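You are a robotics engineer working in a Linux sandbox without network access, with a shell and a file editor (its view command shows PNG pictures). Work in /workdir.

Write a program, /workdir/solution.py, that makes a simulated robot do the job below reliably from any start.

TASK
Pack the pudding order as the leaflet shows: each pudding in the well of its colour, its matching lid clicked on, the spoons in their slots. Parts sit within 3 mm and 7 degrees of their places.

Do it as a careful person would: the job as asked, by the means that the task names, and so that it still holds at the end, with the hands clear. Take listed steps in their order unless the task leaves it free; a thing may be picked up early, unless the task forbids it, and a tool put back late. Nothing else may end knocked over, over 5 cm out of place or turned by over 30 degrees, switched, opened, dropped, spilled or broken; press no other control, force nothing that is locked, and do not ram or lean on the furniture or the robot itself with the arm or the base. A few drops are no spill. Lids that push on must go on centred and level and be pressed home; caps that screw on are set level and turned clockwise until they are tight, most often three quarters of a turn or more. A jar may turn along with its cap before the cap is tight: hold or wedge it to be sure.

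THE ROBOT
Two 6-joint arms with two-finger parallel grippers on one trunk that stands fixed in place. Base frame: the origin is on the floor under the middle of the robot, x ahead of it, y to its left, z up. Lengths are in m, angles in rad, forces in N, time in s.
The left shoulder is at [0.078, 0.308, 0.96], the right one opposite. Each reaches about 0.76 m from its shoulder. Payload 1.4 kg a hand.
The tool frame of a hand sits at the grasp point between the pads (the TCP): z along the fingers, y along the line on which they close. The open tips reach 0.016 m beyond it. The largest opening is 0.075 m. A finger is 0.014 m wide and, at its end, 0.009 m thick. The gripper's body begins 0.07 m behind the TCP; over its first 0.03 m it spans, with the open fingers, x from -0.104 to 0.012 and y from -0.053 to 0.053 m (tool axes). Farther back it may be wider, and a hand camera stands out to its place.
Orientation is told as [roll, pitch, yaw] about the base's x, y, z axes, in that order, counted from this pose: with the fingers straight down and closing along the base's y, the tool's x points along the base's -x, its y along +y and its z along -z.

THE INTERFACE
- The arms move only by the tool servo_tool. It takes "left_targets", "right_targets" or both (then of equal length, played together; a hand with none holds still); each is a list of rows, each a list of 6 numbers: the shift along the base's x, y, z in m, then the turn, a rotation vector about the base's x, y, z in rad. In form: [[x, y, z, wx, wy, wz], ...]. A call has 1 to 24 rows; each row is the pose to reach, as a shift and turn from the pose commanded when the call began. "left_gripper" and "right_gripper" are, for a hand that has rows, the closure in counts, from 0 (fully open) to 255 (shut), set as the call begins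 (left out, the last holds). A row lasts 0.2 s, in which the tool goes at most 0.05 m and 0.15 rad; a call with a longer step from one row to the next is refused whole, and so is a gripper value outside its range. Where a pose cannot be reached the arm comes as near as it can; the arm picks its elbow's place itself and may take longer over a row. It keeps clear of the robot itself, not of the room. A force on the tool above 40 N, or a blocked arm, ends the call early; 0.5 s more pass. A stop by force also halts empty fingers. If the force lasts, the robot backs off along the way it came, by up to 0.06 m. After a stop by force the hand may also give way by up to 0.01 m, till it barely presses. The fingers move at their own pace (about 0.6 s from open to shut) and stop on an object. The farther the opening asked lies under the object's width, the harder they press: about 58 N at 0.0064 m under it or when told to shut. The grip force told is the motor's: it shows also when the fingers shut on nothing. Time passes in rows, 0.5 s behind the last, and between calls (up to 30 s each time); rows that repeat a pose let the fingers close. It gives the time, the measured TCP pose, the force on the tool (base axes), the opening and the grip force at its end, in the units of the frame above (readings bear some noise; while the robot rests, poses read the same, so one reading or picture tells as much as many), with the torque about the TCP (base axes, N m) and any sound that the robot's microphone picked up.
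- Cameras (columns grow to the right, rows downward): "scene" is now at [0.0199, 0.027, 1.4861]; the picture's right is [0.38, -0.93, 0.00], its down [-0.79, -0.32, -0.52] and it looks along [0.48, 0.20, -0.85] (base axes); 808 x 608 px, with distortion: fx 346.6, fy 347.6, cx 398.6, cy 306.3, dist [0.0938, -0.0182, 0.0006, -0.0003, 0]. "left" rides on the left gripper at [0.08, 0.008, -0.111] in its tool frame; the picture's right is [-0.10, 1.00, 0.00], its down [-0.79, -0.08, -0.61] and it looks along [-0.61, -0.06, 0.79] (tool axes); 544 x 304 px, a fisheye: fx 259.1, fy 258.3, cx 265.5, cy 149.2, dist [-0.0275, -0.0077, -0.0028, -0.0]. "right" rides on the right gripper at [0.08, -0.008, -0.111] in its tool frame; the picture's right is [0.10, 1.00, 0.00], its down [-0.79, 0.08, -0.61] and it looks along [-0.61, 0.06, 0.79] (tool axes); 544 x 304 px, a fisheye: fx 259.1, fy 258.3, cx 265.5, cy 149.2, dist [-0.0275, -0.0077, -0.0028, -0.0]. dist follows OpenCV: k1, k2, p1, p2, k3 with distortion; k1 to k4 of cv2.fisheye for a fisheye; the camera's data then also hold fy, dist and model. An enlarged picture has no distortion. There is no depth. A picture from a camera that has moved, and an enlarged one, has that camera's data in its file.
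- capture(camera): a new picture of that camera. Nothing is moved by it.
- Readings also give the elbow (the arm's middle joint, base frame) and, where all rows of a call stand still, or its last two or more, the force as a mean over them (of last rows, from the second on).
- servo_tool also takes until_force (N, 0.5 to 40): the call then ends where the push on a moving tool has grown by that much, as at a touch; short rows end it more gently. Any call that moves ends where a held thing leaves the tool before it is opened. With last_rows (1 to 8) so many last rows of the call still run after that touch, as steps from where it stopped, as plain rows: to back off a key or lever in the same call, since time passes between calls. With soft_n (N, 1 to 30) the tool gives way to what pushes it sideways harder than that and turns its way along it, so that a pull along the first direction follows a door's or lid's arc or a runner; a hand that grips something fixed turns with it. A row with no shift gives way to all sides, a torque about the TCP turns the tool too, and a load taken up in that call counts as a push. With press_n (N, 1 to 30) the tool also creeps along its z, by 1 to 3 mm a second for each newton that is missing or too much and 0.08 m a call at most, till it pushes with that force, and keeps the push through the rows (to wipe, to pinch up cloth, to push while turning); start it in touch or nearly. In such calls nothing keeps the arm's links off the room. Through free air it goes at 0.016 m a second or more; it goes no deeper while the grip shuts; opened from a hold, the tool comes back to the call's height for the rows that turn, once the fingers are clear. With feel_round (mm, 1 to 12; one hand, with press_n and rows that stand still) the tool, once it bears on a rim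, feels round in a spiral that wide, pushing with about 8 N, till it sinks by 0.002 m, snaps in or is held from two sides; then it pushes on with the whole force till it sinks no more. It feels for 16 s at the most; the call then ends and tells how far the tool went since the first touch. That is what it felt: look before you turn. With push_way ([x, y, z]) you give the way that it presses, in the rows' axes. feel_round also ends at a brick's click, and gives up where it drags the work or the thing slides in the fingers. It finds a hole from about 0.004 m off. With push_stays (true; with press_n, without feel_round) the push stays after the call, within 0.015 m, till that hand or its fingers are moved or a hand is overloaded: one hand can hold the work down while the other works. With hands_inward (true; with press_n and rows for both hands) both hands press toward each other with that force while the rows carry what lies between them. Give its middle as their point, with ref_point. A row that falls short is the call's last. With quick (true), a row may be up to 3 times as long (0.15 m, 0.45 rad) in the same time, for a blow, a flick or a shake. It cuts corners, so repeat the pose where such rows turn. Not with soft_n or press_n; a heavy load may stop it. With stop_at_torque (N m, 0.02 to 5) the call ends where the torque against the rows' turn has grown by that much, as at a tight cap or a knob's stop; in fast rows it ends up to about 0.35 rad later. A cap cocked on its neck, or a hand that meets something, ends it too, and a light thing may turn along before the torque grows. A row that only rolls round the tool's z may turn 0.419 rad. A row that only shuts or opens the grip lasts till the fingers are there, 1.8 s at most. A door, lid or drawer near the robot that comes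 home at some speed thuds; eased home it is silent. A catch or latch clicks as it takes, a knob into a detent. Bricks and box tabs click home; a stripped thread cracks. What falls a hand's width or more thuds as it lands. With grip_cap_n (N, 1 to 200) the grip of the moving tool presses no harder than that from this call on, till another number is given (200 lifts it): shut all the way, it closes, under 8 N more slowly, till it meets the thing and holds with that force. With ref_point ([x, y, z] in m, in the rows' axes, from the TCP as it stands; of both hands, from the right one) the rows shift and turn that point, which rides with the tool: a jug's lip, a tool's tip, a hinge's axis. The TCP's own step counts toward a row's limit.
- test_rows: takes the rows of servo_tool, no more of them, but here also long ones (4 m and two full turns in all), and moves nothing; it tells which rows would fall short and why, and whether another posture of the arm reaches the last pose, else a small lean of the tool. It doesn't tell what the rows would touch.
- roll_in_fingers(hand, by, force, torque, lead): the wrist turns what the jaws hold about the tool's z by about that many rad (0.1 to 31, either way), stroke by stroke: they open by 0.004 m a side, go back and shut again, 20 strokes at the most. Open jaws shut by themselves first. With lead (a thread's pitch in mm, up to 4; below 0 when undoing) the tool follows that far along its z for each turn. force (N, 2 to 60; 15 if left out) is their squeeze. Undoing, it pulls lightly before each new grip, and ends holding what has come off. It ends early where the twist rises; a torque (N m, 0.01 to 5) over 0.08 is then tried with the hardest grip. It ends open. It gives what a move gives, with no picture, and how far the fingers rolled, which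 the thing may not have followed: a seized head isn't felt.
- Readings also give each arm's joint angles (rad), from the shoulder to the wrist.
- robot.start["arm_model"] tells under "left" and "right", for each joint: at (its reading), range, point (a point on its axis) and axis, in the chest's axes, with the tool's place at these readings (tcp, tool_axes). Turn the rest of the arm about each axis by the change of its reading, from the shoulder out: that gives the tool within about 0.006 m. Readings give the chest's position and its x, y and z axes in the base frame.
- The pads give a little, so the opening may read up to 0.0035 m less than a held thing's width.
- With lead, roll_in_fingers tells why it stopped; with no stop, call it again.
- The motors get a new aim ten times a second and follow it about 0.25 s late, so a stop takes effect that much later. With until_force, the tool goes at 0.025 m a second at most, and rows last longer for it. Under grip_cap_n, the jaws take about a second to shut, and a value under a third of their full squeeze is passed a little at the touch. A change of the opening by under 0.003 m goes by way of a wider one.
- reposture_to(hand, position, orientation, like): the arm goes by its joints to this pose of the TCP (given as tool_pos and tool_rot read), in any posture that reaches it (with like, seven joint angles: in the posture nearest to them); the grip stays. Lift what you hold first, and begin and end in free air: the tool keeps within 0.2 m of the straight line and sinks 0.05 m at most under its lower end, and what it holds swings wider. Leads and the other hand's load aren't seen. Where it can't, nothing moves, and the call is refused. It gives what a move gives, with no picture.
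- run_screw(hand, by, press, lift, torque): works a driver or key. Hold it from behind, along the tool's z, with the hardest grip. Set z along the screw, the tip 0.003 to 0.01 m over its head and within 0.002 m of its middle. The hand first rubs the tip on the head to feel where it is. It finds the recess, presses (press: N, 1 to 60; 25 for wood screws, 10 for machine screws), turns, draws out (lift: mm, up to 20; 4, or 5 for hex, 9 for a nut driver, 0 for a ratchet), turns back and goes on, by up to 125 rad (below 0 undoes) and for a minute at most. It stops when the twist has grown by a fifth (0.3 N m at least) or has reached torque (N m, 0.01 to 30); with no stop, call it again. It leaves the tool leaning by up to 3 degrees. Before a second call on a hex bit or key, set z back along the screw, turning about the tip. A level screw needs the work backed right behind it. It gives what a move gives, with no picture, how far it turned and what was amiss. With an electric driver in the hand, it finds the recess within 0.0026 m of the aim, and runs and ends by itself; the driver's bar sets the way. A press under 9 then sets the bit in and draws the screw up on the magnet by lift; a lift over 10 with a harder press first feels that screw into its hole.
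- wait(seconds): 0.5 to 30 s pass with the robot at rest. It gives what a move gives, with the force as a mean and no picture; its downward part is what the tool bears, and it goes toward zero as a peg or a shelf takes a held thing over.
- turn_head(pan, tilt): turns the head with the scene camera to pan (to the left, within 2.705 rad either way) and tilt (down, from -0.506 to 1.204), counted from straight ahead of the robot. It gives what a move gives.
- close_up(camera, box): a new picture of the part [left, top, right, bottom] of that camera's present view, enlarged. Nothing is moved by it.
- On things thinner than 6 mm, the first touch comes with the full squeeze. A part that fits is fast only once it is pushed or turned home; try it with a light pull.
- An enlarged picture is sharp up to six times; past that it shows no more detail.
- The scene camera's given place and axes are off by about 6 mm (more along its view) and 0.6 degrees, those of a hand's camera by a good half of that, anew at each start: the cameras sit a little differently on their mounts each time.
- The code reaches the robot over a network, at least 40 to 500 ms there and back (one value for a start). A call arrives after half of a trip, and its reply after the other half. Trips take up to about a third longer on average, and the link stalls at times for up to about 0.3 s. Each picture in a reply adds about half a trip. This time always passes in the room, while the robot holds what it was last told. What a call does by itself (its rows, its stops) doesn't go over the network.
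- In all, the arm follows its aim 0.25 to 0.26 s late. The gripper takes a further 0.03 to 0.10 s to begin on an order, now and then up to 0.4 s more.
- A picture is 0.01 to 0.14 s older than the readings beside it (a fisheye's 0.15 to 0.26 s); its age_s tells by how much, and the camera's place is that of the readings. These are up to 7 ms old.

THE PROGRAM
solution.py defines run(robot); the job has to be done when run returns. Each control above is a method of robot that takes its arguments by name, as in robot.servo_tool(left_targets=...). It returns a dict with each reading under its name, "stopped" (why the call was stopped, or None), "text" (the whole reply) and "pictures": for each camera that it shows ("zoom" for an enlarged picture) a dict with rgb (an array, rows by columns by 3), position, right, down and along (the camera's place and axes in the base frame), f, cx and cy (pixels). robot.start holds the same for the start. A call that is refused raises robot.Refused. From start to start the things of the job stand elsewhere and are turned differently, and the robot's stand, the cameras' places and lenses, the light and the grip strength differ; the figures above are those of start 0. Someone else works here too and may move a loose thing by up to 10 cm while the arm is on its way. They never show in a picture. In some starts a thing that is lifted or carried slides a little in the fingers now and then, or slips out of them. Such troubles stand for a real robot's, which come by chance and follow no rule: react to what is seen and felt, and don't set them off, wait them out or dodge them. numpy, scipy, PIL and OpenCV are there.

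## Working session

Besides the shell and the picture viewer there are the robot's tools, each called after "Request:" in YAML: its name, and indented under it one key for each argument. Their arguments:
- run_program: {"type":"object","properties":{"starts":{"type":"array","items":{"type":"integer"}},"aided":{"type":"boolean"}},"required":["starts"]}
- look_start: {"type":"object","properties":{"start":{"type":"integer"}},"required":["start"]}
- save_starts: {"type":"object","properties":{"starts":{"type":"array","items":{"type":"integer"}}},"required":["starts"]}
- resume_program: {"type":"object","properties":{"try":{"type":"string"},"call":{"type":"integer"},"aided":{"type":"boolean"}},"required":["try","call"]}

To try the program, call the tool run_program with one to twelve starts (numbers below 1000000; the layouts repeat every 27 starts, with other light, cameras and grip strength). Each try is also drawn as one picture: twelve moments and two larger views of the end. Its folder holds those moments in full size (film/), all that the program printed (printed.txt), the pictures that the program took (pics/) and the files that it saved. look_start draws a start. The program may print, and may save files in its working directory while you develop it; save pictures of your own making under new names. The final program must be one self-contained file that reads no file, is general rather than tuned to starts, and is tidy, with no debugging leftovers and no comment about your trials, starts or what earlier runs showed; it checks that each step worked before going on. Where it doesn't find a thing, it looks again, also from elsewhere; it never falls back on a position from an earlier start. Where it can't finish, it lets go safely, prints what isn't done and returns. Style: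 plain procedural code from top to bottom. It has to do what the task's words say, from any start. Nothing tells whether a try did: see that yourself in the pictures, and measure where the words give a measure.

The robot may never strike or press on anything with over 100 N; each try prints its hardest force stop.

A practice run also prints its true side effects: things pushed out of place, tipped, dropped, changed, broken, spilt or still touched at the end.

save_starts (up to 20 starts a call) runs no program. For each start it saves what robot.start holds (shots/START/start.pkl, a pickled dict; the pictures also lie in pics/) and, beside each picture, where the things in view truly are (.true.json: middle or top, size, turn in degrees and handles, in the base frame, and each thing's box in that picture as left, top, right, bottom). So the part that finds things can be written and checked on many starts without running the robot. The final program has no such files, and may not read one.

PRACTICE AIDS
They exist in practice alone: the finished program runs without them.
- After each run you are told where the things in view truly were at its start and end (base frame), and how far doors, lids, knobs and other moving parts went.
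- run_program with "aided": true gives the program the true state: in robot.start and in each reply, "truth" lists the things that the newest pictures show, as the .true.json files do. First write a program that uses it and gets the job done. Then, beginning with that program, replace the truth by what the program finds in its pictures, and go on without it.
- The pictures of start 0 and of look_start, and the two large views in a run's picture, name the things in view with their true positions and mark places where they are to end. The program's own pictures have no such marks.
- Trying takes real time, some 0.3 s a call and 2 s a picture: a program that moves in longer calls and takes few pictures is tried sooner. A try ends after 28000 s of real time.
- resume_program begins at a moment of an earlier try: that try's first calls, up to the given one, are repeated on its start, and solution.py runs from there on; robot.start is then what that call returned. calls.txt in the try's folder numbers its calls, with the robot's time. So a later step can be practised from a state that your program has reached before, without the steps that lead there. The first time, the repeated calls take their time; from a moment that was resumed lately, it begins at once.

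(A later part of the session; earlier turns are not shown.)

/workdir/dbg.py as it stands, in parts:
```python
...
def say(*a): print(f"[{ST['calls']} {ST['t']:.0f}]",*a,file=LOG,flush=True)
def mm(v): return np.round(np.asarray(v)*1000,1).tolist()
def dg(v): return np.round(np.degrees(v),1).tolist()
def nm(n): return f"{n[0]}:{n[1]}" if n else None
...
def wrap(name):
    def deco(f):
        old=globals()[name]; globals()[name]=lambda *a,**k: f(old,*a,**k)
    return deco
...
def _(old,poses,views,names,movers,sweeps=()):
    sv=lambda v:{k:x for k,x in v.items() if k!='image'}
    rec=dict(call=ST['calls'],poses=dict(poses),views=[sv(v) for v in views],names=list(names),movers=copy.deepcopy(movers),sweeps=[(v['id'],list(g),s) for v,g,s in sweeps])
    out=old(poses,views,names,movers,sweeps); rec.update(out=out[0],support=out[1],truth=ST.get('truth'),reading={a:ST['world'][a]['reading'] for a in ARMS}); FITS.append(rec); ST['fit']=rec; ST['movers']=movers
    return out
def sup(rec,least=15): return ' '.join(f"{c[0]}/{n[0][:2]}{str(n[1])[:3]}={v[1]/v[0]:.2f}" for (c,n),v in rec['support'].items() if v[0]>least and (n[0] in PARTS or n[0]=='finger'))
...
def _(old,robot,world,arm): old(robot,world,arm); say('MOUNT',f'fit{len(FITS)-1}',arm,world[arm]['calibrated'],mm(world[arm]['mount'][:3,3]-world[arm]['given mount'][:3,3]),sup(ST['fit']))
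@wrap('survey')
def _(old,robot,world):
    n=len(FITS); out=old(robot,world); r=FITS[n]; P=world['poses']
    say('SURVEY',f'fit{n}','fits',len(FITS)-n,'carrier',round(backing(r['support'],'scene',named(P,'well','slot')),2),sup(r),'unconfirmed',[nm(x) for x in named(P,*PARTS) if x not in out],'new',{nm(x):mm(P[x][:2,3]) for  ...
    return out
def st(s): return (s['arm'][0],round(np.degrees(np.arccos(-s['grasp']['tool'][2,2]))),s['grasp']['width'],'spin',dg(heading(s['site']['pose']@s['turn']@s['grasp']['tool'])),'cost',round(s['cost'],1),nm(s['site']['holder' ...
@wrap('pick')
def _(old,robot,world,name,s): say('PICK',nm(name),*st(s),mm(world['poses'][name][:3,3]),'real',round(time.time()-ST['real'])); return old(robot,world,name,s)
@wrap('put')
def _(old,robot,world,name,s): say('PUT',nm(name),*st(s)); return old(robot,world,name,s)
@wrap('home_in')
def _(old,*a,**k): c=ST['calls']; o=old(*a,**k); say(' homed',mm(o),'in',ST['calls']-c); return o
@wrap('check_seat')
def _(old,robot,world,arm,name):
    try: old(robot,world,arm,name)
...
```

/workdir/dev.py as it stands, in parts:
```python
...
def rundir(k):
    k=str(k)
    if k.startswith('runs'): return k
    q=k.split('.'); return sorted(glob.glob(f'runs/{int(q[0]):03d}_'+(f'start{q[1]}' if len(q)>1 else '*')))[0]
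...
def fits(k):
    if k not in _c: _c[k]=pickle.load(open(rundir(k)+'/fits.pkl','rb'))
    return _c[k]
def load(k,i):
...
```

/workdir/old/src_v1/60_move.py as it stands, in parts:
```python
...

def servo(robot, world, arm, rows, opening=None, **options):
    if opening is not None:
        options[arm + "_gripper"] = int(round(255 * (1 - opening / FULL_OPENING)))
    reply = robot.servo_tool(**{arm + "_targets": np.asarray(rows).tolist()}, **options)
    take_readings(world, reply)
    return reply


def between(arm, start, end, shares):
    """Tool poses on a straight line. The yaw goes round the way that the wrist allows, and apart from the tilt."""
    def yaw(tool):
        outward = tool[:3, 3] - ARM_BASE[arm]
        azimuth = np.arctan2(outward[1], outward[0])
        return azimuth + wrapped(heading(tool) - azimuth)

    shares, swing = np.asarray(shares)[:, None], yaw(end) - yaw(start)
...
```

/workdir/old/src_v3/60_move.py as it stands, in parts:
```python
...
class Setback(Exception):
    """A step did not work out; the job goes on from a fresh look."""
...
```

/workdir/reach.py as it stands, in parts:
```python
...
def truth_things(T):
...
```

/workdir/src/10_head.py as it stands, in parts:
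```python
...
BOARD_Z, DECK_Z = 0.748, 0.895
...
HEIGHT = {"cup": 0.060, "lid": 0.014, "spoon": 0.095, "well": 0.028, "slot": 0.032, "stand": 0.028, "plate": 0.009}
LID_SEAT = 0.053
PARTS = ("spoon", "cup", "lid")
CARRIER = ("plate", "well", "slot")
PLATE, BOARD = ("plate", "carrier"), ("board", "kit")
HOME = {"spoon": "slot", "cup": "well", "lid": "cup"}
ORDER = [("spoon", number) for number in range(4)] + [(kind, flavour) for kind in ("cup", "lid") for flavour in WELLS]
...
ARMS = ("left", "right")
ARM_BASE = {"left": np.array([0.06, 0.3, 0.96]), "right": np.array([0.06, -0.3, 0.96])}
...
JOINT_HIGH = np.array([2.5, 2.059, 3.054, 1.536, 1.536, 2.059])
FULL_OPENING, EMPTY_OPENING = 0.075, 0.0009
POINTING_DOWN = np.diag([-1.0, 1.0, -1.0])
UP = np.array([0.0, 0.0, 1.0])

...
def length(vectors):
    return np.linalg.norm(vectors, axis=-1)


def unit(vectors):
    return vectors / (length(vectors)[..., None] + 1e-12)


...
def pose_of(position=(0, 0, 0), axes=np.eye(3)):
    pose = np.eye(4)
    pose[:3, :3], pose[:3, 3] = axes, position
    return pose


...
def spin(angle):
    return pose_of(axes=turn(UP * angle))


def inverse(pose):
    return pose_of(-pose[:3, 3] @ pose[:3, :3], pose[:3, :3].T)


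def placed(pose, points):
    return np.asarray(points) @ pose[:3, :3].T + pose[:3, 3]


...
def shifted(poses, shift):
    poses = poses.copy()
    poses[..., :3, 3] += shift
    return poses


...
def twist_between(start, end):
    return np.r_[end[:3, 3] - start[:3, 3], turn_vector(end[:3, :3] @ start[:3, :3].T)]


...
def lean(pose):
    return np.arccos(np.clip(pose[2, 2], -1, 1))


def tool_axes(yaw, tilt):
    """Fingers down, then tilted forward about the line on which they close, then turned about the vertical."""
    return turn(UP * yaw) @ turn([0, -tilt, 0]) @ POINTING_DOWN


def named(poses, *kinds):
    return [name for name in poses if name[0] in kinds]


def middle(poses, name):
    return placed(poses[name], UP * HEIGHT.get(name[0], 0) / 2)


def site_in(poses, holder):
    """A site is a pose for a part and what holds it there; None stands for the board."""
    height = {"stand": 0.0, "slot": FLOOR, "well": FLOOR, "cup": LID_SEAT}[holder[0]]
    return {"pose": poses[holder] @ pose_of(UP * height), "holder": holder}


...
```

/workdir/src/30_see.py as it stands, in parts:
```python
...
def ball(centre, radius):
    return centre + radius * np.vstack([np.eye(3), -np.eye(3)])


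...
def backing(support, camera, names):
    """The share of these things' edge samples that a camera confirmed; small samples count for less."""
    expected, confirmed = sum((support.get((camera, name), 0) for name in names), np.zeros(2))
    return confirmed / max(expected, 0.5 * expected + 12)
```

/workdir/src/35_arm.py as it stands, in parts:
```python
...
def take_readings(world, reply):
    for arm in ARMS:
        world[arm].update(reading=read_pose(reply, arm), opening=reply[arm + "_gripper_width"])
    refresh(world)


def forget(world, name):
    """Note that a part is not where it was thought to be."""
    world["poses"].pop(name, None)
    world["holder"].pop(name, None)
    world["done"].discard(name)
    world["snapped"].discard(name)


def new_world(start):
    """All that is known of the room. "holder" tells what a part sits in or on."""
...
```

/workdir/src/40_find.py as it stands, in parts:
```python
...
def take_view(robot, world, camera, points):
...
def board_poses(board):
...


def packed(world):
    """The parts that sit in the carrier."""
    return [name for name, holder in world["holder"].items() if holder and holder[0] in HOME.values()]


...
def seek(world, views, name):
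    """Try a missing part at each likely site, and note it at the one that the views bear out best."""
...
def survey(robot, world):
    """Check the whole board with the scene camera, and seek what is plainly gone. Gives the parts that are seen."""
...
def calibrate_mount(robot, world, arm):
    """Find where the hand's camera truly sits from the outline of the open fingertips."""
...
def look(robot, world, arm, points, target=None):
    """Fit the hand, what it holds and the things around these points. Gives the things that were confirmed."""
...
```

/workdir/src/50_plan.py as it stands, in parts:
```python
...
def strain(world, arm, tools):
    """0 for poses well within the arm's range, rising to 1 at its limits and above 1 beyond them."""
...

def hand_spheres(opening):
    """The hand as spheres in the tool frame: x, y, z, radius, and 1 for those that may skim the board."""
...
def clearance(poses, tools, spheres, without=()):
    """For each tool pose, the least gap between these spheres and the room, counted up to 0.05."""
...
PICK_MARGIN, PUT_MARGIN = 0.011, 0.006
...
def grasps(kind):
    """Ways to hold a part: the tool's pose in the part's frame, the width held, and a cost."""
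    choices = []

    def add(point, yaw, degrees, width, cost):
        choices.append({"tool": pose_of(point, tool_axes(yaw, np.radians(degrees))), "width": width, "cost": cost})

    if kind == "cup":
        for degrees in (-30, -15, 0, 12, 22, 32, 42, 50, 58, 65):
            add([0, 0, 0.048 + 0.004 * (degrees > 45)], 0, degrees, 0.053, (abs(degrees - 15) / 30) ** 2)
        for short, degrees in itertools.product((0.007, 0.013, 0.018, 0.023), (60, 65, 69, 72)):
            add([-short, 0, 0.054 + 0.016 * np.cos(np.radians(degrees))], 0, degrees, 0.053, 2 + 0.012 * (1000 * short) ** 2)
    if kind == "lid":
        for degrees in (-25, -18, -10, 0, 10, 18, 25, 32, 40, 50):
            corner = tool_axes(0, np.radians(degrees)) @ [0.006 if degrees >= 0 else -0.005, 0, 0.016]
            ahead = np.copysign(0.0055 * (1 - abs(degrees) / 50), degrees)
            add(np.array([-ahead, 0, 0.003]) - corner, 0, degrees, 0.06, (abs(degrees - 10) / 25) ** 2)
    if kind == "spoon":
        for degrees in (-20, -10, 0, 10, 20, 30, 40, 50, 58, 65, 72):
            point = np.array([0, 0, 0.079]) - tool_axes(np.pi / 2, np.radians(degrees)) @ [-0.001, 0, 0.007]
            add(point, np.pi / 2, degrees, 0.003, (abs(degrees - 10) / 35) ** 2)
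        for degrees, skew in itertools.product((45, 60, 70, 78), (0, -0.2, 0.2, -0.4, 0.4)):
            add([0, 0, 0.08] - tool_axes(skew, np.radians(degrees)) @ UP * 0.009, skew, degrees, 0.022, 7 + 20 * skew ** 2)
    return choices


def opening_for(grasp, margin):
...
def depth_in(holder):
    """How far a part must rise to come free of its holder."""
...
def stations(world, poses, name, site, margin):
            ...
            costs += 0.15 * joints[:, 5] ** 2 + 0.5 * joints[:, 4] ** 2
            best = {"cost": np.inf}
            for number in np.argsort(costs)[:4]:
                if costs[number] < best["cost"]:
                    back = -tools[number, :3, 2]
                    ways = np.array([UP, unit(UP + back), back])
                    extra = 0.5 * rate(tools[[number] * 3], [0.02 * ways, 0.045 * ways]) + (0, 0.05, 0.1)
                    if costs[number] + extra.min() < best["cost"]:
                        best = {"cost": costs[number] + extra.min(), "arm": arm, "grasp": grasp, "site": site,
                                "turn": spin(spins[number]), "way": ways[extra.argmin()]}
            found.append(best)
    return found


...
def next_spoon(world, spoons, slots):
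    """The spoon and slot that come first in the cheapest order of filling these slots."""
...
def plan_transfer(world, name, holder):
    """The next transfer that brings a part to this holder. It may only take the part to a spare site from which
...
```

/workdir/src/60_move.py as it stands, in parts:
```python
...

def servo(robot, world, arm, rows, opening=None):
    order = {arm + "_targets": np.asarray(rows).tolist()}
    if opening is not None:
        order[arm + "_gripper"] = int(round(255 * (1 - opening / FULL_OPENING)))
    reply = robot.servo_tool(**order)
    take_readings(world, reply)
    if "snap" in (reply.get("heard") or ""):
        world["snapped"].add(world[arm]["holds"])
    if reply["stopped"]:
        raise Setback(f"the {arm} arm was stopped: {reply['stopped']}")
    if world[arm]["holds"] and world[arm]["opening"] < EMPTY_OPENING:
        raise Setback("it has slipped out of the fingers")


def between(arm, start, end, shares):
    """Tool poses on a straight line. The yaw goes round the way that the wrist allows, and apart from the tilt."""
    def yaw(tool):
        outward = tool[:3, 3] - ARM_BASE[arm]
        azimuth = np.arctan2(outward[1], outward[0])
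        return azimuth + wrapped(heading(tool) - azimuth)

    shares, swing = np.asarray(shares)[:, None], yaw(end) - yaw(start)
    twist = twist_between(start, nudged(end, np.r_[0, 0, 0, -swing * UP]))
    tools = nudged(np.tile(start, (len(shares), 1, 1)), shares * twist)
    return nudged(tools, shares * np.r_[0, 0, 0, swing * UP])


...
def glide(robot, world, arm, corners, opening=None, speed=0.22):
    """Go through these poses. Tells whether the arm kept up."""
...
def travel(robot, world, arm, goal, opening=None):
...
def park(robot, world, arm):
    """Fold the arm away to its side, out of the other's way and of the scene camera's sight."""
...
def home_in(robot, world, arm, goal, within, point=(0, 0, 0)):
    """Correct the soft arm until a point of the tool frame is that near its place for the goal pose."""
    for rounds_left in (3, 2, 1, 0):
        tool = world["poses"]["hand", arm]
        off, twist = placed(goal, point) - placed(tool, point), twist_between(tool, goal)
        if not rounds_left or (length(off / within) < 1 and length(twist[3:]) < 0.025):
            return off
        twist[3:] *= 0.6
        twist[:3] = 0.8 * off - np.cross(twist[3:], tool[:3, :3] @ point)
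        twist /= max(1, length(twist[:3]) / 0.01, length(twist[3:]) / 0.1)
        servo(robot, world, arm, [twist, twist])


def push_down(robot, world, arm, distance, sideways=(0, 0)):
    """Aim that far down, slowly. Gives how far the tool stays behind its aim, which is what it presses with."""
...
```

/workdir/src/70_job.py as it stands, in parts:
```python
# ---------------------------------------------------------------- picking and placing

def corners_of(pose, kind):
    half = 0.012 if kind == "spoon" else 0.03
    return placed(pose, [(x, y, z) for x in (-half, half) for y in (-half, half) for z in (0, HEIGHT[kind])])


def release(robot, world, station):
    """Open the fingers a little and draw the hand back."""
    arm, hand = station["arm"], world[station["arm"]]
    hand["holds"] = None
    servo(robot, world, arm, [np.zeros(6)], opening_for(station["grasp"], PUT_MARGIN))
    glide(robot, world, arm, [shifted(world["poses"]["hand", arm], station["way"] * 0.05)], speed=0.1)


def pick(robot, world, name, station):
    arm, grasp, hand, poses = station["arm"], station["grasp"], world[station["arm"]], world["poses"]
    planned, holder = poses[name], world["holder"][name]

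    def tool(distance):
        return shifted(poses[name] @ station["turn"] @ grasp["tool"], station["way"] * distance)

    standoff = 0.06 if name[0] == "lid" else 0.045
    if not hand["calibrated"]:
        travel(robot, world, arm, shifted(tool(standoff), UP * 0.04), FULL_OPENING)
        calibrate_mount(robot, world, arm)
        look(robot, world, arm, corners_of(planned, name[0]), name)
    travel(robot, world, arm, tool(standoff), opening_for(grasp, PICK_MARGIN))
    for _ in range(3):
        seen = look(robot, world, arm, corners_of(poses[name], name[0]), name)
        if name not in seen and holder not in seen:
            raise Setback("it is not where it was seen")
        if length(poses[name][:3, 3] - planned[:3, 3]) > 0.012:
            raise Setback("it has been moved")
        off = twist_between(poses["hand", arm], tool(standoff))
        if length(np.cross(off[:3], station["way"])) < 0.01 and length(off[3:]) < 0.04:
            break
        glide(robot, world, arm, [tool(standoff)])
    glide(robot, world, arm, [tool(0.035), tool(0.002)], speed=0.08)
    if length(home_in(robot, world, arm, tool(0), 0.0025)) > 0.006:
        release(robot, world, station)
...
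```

```bash
cd /workdir; python3 - <<'EOF'
def sub(f,a,b,n=1):
    s=open('src/'+f).read(); assert s.count(a)>=1,(f,a); open('src/'+f,'w').write(s.replace(a,b) if n==0 else s.replace(a,b,n))
sub('35_arm.py','''    world["snapped"].discard(name)
''','')
sub('50_plan.py','''        for short, degrees in itertools.product((0.007, 0.013, 0.018, 0.023), (60, 65, 69, 72)):
            add([-short, 0, 0.054 + 0.016 * np.cos(np.radians(degrees))], 0, degrees, 0.053, 2 + 0.012 * (1000 * short) ** 2)
''','''        for short, degrees in itertools.product((0.007, 0.013, 0.018, 0.022, 0.026), (60, 65, 69, 72)):
            width = 2 * np.sqrt(0.0265 ** 2 - max(0, short - 0.016) ** 2)
            add([-short, 0, 0.054 + 0.016 * np.cos(np.radians(degrees))], 0, degrees, width, 2 + 0.01 * (1000 * short) ** 2)
''')
sub('50_plan.py','''        for degrees in (-20, -10, 0, 10, 20, 30, 40, 50, 58, 65, 72):
            point = np.array([0, 0, 0.079]) - tool_axes(np.pi / 2, np.radians(degrees)) @ [-0.001, 0, 0.007]
            add(point, np.pi / 2, degrees, 0.003, (abs(degrees - 10) / 35) ** 2)
        for degrees, skew in itertools.product((45, 60, 70, 78), (0, -0.2, 0.2, -0.4, 0.4)):
            add([0, 0, 0.08] - tool_axes(skew, np.radians(degrees)) @ UP * 0.009, skew, degrees, 0.022, 7 + 20 * skew ** 2)
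''','''        for degrees in (-20, -10, 0, 10, 20, 30, 40, 50, 58, 65, 71, 77):
            short = 0.007 + 0.005 * (degrees > 70)
            point = np.array([0, 0, 0.079]) - tool_axes(np.pi / 2, np.radians(degrees)) @ [-0.001, 0, short]
            add(point, np.pi / 2, degrees, 0.003, (abs(degrees - 10) / 35) ** 2)
        for degrees, skew in [*itertools.product((45, 60, 70), (0, -0.15, 0.15)), *itertools.product([78], np.linspace(-0.4, 0.4, 9))]:
            add([0, 0, 0.08] - tool_axes(skew, np.radians(degrees)) @ UP * 0.009, skew, degrees, 0.022, 7 + 30 * skew ** 2)
''')
sub('50_plan.py','''                        best = {"cost": costs[number] + extra.min(), "arm": arm, "grasp": grasp, "site": site,
                                "turn": spin(spins[number]), "way": ways[extra.argmin()]}
            found.append(best)''','''                        best = {"cost": costs[number] + extra.min(), "arm": arm, "grasp": grasp, "site": site,
                                "turn": spin(spins[number]), "way": ways[extra.argmin()]}
            best["cost"] += 0.5 * world["failed"].count((name, arm, id(grasp)))
            found.append(best)''')
s=open('src/60_move.py').read()
a=s.index('def servo'); b=s.index('def between')
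s=s[:a]+'''def servo(robot, world, arm, rows, opening=None, **options):
    hand = world[arm]
    if opening is not None:
        options[arm + "_gripper"] = int(round(255 * (1 - opening / FULL_OPENING)))
    reply = robot.servo_tool(**{arm + "_targets": np.asarray(rows).tolist()}, **options)
    take_readings(world, reply)
    if "snap" in (reply.get("heard") or ""):
        world["snapped"].add(hand["holds"])
    if reply["stopped"]:
        raise Setback(f"the {arm} arm was stopped: {reply['stopped']}")
    if hand["holds"] and hand["opening"] < 0.5 * hand["held width"] - 0.0003:
        raise Setback("it has slipped in the fingers")


'''+s[b:]
s=s.replace('for rounds_left in (3, 2, 1, 0):','for rounds_left in range(5, -1, -1):')
open('src/60_move.py','w').write(s)
open('src/70_job.py','w').write('''# ---------------------------------------------------------------- picking and placing

def corners_of(pose, kind):
    half = 0.012 if kind == "spoon" else 0.03
    return placed(pose, [(x, y, z) for x in (-half, half) for y in (-half, half) for z in (0, HEIGHT[kind])])


def release(robot, world, station):
    """Open the fingers a little and draw the hand back."""
    arm = station["arm"]
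    world[arm]["holds"] = None
    servo(robot, world, arm, [np.zeros(6)], opening_for(station["grasp"], PUT_MARGIN), grip_cap_n=200)
    glide(robot, world, arm, [shifted(world["poses"]["hand", arm], station["way"] * 0.05)], speed=0.1)


def pick(robot, world, name, station):
    """Check the part from close by, move in and close the fingers on it."""
    arm, grasp, hand, poses = station["arm"], station["grasp"], world[station["arm"]], world["poses"]
    planned, standoff = poses[name], 0.06 if name[0] == "lid" else 0.045

    def tool(distance):
        return shifted(poses[name] @ station["turn"] @ grasp["tool"], station["way"] * distance)

    if not hand["calibrated"]:
        travel(robot, world, arm, shifted(tool(standoff), UP * 0.04), FULL_OPENING)
        calibrate_mount(robot, world, arm)
        look(robot, world, arm, corners_of(planned, name[0]), name)
    travel(robot, world, arm, tool(standoff), opening_for(grasp, PICK_MARGIN))
    for _ in range(3):
        if name not in look(robot, world, arm, corners_of(poses[name], name[0]), name):
            forget(world, name)
            raise Setback("it is not where it was seen")
        if length(poses[name][:3, 3] - planned[:3, 3]) > 0.012:
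            raise Setback("it has been moved")
        off = twist_between(poses["hand", arm], tool(standoff))
        if length(np.cross(off[:3], station["way"])) < 0.01 and length(off[3:]) < 0.04:
            break
        glide(robot, world, arm, [tool(standoff)])

    # A stretched arm moves by fits and starts, so it goes in a few corrected steps.
    steps = (0.035, 0.024, 0.012) if strain(world, arm, tool(0)[None])[0] > 0.4 else ()
    glide(robot, world, arm, [tool(0.035)] + [tool(0.002)] * (not steps), speed=0.08)
    for distance in steps:
        home_in(robot, world, arm, tool(distance), 0.004)
    if length(home_in(robot, world, arm, tool(0), 0.0025) / (0.005, 0.005, 0.007)) > 1:
        raise Setback("the fingers do not get to it")
    grip = inverse(poses["hand", arm]) @ poses[name] @ station["turn"]
    servo(robot, world, arm, [np.zeros(6)], 0.0, grip_cap_n=GRIP_FORCE[name[0]])
    if hand["opening"] < EMPTY_OPENING or abs(hand["opening"] - grasp["width"]) > 0.006:
        raise Setback("the fingers did not close on it")
    grip[1, 3] -= placed(grip, grasp["tool"][:3, 3])[1]
    hand.update({"holds": name, "grip": grip, "held width": hand["opening"]})
    world["holder"][name] = ("hand", arm)
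    world["snapped"].discard(name)


def lift(robot, world, station):
    """Draw the held part straight up from its site, in corrected steps as long as it could jam."""
    arm, poses, site = station["arm"], world["poses"], station["site"]
    name, depth = world[arm]["holds"], depth_in(site["holder"])
    start, resting = poses["hand", arm], site["pose"][2, 3]
    for _ in range(8):
        height = poses[name][2, 3] - resting
        if height > depth + 0.008:
            return
        goal = height + 0.02 if height < depth - 0.015 else depth + 0.022
        goal += poses["hand", arm][2, 3] - height - start[2, 3]
        glide(robot, world, arm, [shifted(start, UP * goal)], speed=0.08)
    raise Setback("it does not come free")


def press_home(robot, world, arm, name, seat):
    """Lower the held part onto its seat, press lightly and ease off again. Tells whether it got there."""
    must_snap = name[0] == "lid" and seat[2, 3] > BOARD_Z + LID_SEAT
    limit, pressing = 0.04 if must_snap else 0.025, 0.0
    for _ in range(6):
        off = seat[:3, 3] - world["poses"][name][:3, 3]
        arrived = name in world["snapped"] if must_snap else off[2] > -0.003 and pressing > 0.004
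        if arrived or pressing > limit - 0.004:
            break
        pressing += push_down(robot, world, arm, np.clip(0.01 - off[2], 0.006, limit - pressing), 0.7 * off[:2].clip(-0.002, 0.002))
    if pressing > 0.004:
        push_down(robot, world, arm, -pressing)
    return name in world["snapped"] if must_snap else seat[2, 3] - world["poses"][name][2, 3] > -0.007


def put(robot, world, name, station):
    """Carry the held part over a site, line it up by sight, press it in and let go."""
    arm, hand, poses, holder = station["arm"], world[station["arm"]], world["poses"], station["site"]["holder"]
    mouth, within = depth_in(holder), {"spoon": 0.0012, "cup": 0.002, "lid": 0.001}[name[0]] if holder else 0.005

    def seat(height=0.0):
        return shifted((site_in(poses, holder) if holder else station["site"])["pose"] @ station["turn"], UP * height)

    def tool(height):
        return seat(height) @ inverse(hand["grip"])

    travel(robot, world, arm, tool(mouth + 0.022))
    for attempt in range(5):
        points = np.vstack([corners_of(poses[name], name[0]), ball(seat()[:3, 3], 0.04), ball(seat(-0.03)[:3, 3], 0.04)])
        seen = look(robot, world, arm, points, holder)
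        off = twist_between(poses[name], seat(mouth + 0.022))
        if name in seen and (not holder or holder in seen) and length(off[:2]) < 0.012 and length(off[3:]) < 0.06:
            glide(robot, world, arm, [tool(mouth + 0.008)], speed=0.06)
            home_in(robot, world, arm, tool(mouth + 0.005), (within, within, 0.006), hand["grip"][:3, 3])
            if press_home(robot, world, arm, name, seat()):
                poses[name], world["holder"][name] = seat(), holder
                return release(robot, world, station)
            lift(robot, world, {**station, "site": {"pose": seat(0.008), "holder": holder}})
        else:
            glide(robot, world, arm, [tool(mouth + 0.022 + 0.015 * (name not in seen) * (attempt % 2 == 0))], speed=0.1)
    raise Setback("it does not go into its place" if name in seen else "it is not seen in the hand")


def still_held(robot, world, arm):
    """Whether the hand still has its part. The pads may close all the way on a spoon, so that takes a look."""
    hand, name = world[arm], world[arm]["holds"]
    if name:
        take_readings(world, robot.wait(seconds=1))
        hand["held width"] = hand["opening"]
        if hand["opening"] < EMPTY_OPENING and name not in look(robot, world, arm, corners_of(world["poses"][name], name[0])):
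            hand["holds"] = None
            forget(world, name)
    return bool(hand["holds"])


def set_down(robot, world, arm):
    """Lower the held part until it rests on whatever is below."""
    name, pressing = world[arm]["holds"], 0.0
    while pressing < 0.018 and world["poses"][name][2, 3] > BOARD_Z - 0.02:
        pressing += push_down(robot, world, arm, 0.012)
    push_down(robot, world, arm, -pressing)


def carry(robot, world, name, source, target):
    """Bring the held part to its target. If it will not go in, it is taken back to where it came from."""
    for station in (target, target, source):
        try:
            lift(robot, world, source)
            put(robot, world, name, station)
        except Setback:
            if not still_held(robot, world, source["arm"]):
                raise
        else:
            if station is target:
                return
            raise Setback("it does not go into its place")
    set_down(robot, world, source["arm"])
    raise Setback("it goes neither into its place nor back")


def transfer(robot, world, plan):
    """Move a part as planned. Whatever happens, the hand ends up empty."""
    name, arm = plan["name"], plan["pick"]["arm"]
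    try:
        pick(robot, world, name, plan["pick"])
        carry(robot, world, name, plan["pick"], plan["put"])
    except (Setback, robot.Refused):
        world["failed"].append((name, arm, id(plan["pick"]["grasp"])))
        if world[arm]["holds"]:
            forget(world, name)
        release(robot, world, plan["pick"])
        raise


# ---------------------------------------------------------------- the job

MOST_FAILURES = 5


def search_by_hand(robot, world, wanted):
    """Look over the board with the hands' cameras for parts that the scene camera does not show."""
    poses = world["poses"]
    for y, x in itertools.product((-0.22, 0.22, 0.0), (-0.08, 0.055, 0.19)):
        if all(name in poses for name in wanted):
            return
        place = placed(poses[BOARD], (x, y, 0))
        arm, other = sorted(ARMS, key=lambda side: length(place - ARM_BASE[side]))
        outward, tilts = unit((place - ARM_BASE[arm]) * (1, 1, 0)), np.arange(-0.3, 0.8, 0.1)
        tools = np.array([pose_of(place + 0.17 * UP - (0.17 * np.tan(tilt + 0.38) - 0.035) * outward,
                                  tool_axes(np.arctan2(outward[1], outward[0]), tilt)) for tilt in tilts])
        usable = (strain(world, arm, tools) < 0.5) & (clearance(poses, tools, hand_spheres(FULL_OPENING)) > 0.025)
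        if usable.any():
            park(robot, world, other)
            travel(robot, world, arm, tools[usable][0], FULL_OPENING)
            look(robot, world, arm, ball(place, 0.14))
            view = take_view(robot, world, arm, ball(place, 0.17))
            for name in sorted(set(wanted) - set(poses), key=lambda part: part[0]):
                seek(world, [view], name)


def note_done(world, seen):
    """Count those of these parts as done that sit in their places as they should."""
    poses = world["poses"]
    for name in named(seen, *PARTS):
        holder = world["holder"].get(name)
        if holder == ("cup", name[1]) and name in world["snapped"]:
            world["done"].add(name)
        elif holder and (holder[0] == "slot" or holder == ("well", name[1])):
            off = middle(poses, name) - middle({name: site_in(poses, holder)["pose"]}, name)
            if length(off) < 0.003 and lean(poses[name]) < np.radians(6):
                world["done"].add(name)


def take_stock(robot, world, failures):
    """Clear the view and find all parts. Gives those that can be packed next, in the leaflet's order."""
    def clear_view():
        for arm in ARMS:
            park(robot, world, arm)

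    clear_view()
    note_done(world, survey(robot, world))
    missing = [name for name in ORDER if name not in world["poses"] and failures[name] < MOST_FAILURES]
    if missing:
        search_by_hand(robot, world, missing)
        failures.update(name for name in missing if name not in world["poses"])
        clear_view()
    return [name for name in ORDER if name not in world["done"] and failures[name] < MOST_FAILURES
            and (name[0] != "lid" or ("cup", name[1]) in world["done"])]


def next_step(world, waiting):
    """The part to pack next, and its holder. The spoons are alike, so any of them may go into any slot."""
    name = waiting[0]
    spoons = [spoon for spoon in named(waiting, "spoon") if spoon in world["poses"]]
    if not spoons:
        return name, (HOME[name[0]], name[1])
    for spoon in spoons:
        if world["holder"][spoon] in named(world["poses"], "slot"):
            return spoon, world["holder"][spoon]
    return next_spoon(world, spoons, [slot for slot in named(world["poses"], "slot") if slot not in world["holder"].values()])


def pack(robot, world, name, holder):
    """Make the next move toward putting a part into its holder, and check the result."""
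    if name not in world["poses"]:
        raise Setback("it is not found")
    plan = plan_transfer(world, name, holder)
    if plan["cost"] == np.inf:
        raise Setback("it is out of reach")
    transfer(robot, world, plan)
    if plan["put"]["site"]["holder"] == holder:
        note_done(world, look(robot, world, plan["put"]["arm"], corners_of(world["poses"][name], name[0]), name))
        if name not in world["done"]:
            raise Setback("it is not seen to sit right")


def run(robot):
    world, failures = new_world(robot.start), collections.Counter()
    for _ in range(60):
        name = ("the", "survey")
        try:
            waiting = take_stock(robot, world, failures)
            if not waiting:
                break
            name, holder = next_step(world, waiting)
            pack(robot, world, name, holder)
        except (Setback, robot.Refused) as setback:
            print(*name, "-", setback)
            failures[name] += 1
            if failures["the", "survey"] >= MOST_FAILURES:
                break
    left = [f"{kind} {label}" for kind, label in ORDER if (kind, label) not in world["done"]]
    print("Not packed: " + ", ".join(left) if left else "The order is packed.")
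''')
sub('10_head.py','FULL_OPENING, EMPTY_OPENING = 0.075, 0.0009\n','FULL_OPENING, EMPTY_OPENING = 0.075, 0.0009\nGRIP_FORCE = {"spoon": 18, "cup": 200, "lid": 200}\n')
s=open('dbg.py').read()
a=s.index("@wrap('survey')"); b=s.index('def st(s)')
s=s[:a]+'''@wrap('survey')
def _(old,robot,world):
    n=len(FITS); before=dict(world['poses']); out=old(robot,world); P=world['poses']; k=[i for i in range(n,len(FITS)) if len(FITS[i]['views'])==2][-1]; r=FITS[k]
    say('SURVEY',f'fit{k}','fits',len(FITS)-n,'carrier',round(backing(r['support'],'scene',named(P,'well','slot')),2),mm(twist_between(r['poses'][PLATE],P[PLATE])[:2]),sup(r),'unconfirmed',[nm(x) for x in ORDER if x not in out],'new',{nm(x):(mm(P[x][:2,3]),nm(world['holder'][x])) for x in out if x in P and x[0]!='stand' and (x not in before or length(P[x][:3,3]-before[x][:3,3])>0.005)})
    pickle.dump(FITS,open('fits.pkl','wb')); return out
@wrap('seek')
def _(old,world,views,name):
    n=len(FITS); old(world,views,name); sh=sorted([(round(float(backing(r['support'],views[0]['camera'][1],[name])),2),n+i) for i,r in enumerate(FITS[n:])],reverse=True)
    say('  seek',nm(name),views[0]['camera'][1],len(sh),sh[:4],name in world['poses'])
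@wrap('forget')
def _(old,world,name): say('FORGET',nm(name)); old(world,name)
@wrap('search_by_hand')
def _(old,robot,world,wanted): say('HANDSEARCH',wanted); old(robot,world,wanted)
'''+s[b:]
a=s.index("@wrap('check_seat')"); b=s.index('_init=')
s=s[:a]+'''@wrap('pack')
def _(old,robot,world,name,holder):
    try: old(robot,world,name,holder)
    finally:
        P=world['poses']; h=world['holder'].get(name); pickle.dump(FITS,open('fits.pkl','wb'))
        if h and h[0]!='hand': say(' SEAT',nm(name),nm(h),mm(middle(P,name)-middle({name:site_in(P,h)['pose']},name)),dg(lean(P[name])),name in world['done'])
'''+s[b:]
s=s.replace("rec=dict(call=ST['calls'],poses=dict(poses)","rec=dict(holder=dict(ST['world']['holder']),call=ST['calls'],poses=dict(poses)")
open('dbg.py','w').write(s)
EOF
./build.sh
cat > tsurvey.py <<'EOF'
from dev import *
import dev
from reach import truth_things
class Fake:
    pass
def test(run):
    F=fits(run); k=[i for i,r in enumerate(F) if len(r['views'])==2 and all(v['camera'][1]=='scene' for v in r['views'])][0]
    r=load(run,k); s=int(rundir(run).split('start')[1]); T=truth_things(json.load(open(f'shots/{s if s<40 else s%27}/pics/000_scene.true.json'))['things'])
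    w=new_world(pickle.load(open(f'shots/{s%27}/start.pkl','rb'))); P=w['poses']
    P.update({n:p for n,p in r['out'].items() if n[0] in CARRIER or n==('camera','scene')}); P.update(board_poses(P[PLATE]))
    t=time.time(); log=[]
    ofit=dev.fit
    def spy(*a,**k):
        o=ofit(*a,**k); log.append(round(float(backing(o[1],'scene',a[2])),2)); return o
    dev.fit=spy
    for n in sorted(ORDER,key=lambda p:p[0]):
        log.clear(); seek(w,r['views'],n); ref=T.get(w['holder'].get(n) or n)
        print(f"{n[0][:2]}{str(n[1])[:3]}",len(log),sorted(log)[::-1][:4],None if n not in P or ref is None else np.round((inverse(P[PLATE])@P[n]-inverse(T[PLATE])@ref)[:2,3]*1000).tolist(),end='; ')
    dev.fit=ofit
    print('\n==',run,round(time.time()-t))
for run in sys.argv[1:]: test(run)
EOF
export OMP_NUM_THREADS=1; python3 tsurvey.py 13.39 13.41 11.31 11.36 10
```

```text
1589 solution.py
cumat 13 [0.97, 0.96, 0.96, 0.94] [-1.0, 0.0]; cuman 15 [0.91, 0.9, 0.87, 0.85] [1.0, 0.0]; cucoc 13 [0.92, 0.92, 0.92, 0.92] [0.0, 0.0]; cuber 11 [0.96, 0.61, 0.56, 0.52] [-1.0, -1.0]; limat 1 [0.9] [1.0, -0.0]; liman 3 [0.95, 0.68, 0.4] [1.0, 0.0]; licoc 1 [0.98] [2.0, 0.0]; liber 2 [0.97, 0.94] [1.0, 0.0]; sp0 16 [0.99, 0.99, 0.98, 0.97] [0.0, -0.0]; sp1 14 [0.99, 0.97, 0.8, 0.55] [0.0, -0.0]; sp2 12 [0.97, 0.55, 0.3, 0.28] [0.0, -0.0]; sp3 10 [0.55, 0.3, 0.28, 0.15] None; 
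== 13.39 13
cumat 10 [0.83, 0.56, 0.49, 0.45] [0.0, 1.0]; cuman 18 [0.91, 0.91, 0.88, 0.57] [2.0, 1.0]; cucoc 11 [0.91, 0.91, 0.69, 0.6] [1.0, 0.0]; cuber 11 [0.99, 0.96, 0.96, 0.58] [-0.0, 1.0]; limat 1 [0.94] [1.0, -1.0]; liman 7 [0.89, 0.85, 0.44, 0.38] [1.0, 1.0]; licoc 1 [0.94] [-0.0, -1.0]; liber 0 [] None; sp0 16 [1.0, 1.0, 0.99, 0.97] [0.0, 0.0]; sp1 14 [0.99, 0.97, 0.96, 0.95] [0.0, -0.0]; sp2 12 [0.97, 0.96, 0.95, 0.15] [0.0, -0.0]; sp3 10 [0.96, 0.95, 0.15, 0.13] [-0.0, 0.0]; 
== 13.41 15
cumat 11 [0.94, 0.92, 0.52, 0.5] [1.0, 0.0]; cuman 11 [0.64, 0.49, 0.48, 0.45] None; cucoc 14 [0.98, 0.94, 0.92, 0.56] [-336.0, 197.0]; cuber 10 [0.49, 0.46, 0.45, 0.43] None; limat 1 [0.97] [2.0, -1.0]; liman 3 [0.89, 0.33, 0.3] [1.0, -0.0]; licoc 5 [0.99, 0.82, 0.53, 0.31] [1.0, 0.0]; liber 2 [0.89, 0.88] [1.0, -0.0]; sp0 16 [1.0, 1.0, 0.99, 0.99] [0.0, -0.0]; sp1 14 [0.99, 0.99, 0.97, 0.13] [0.0, 0.0]; sp2 12 [0.99, 0.97, 0.13, 0.08] [0.0, -0.0]; sp3 10 [0.97, 0.13, 0.08, 0.08] [0.0, 0.0]; 
== 11.31 13
cumat 11 [0.99, 0.59, 0.56, 0.56] [-1.0, -0.0]; cuman 19 [0.97, 0.97, 0.96, 0.96] [1.0, 1.0]; cucoc 12 [0.96, 0.93, 0.92, 0.67] [-309.0, -15.0]; cuber 9 [0.62, 0.55, 0.51, 0.48] None; limat 2 [0.98, 0.94] [1.0, 0.0]; liman 7 [0.94, 0.92, 0.88, 0.5] [47.0, -217.0]; licoc 2 [0.71, 0.64] [16.0, 487.0]; liber 1 [0.89] [1.0, -1.0]; sp0 16 [1.0, 0.98, 0.97, 0.95] [0.0, -0.0]; sp1 14 [0.98, 0.97, 0.95, 0.93] [0.0, 0.0]; sp2 12 [0.97, 0.93, 0.32, 0.27] [0.0, 0.0]; sp3 10 [0.93, 0.32, 0.27, 0.24] [0.0, 0.0]; 
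== 11.36 16
cumat 11 [0.9, 0.54, 0.51, 0.46] [1.0, 1.0]; cuman 14 [0.78, 0.54, 0.46, 0.45] [93.0, -28.0]; cucoc 12 [0.96, 0.96, 0.6, 0.54] [-275.0, 13.0]; cuber 10 [0.55, 0.49, 0.47, 0.47] None; limat 2 [0.94, 0.92] [2.0, 0.0]; liman 4 [0.86, 0.45, 0.38, 0.38] [2.0, -0.0]; licoc 3 [0.98, 0.46, 0.23] [2.0, -0.0]; liber 2 [0.89, 0.84] [2.0, 0.0]; sp0 16 [1.0, 1.0, 0.99, 0.99] [0.0, 0.0]; sp1 14 [0.99, 0.99, 0.97, 0.96] [0.0, 0.0]; sp2 12 [0.97, 0.96, 0.2, 0.2] [0.0, 0.0]; sp3 10 [0.96, 0.2, 0.2, 0.17] [0.0, -0.0]; 
== 10 16
```

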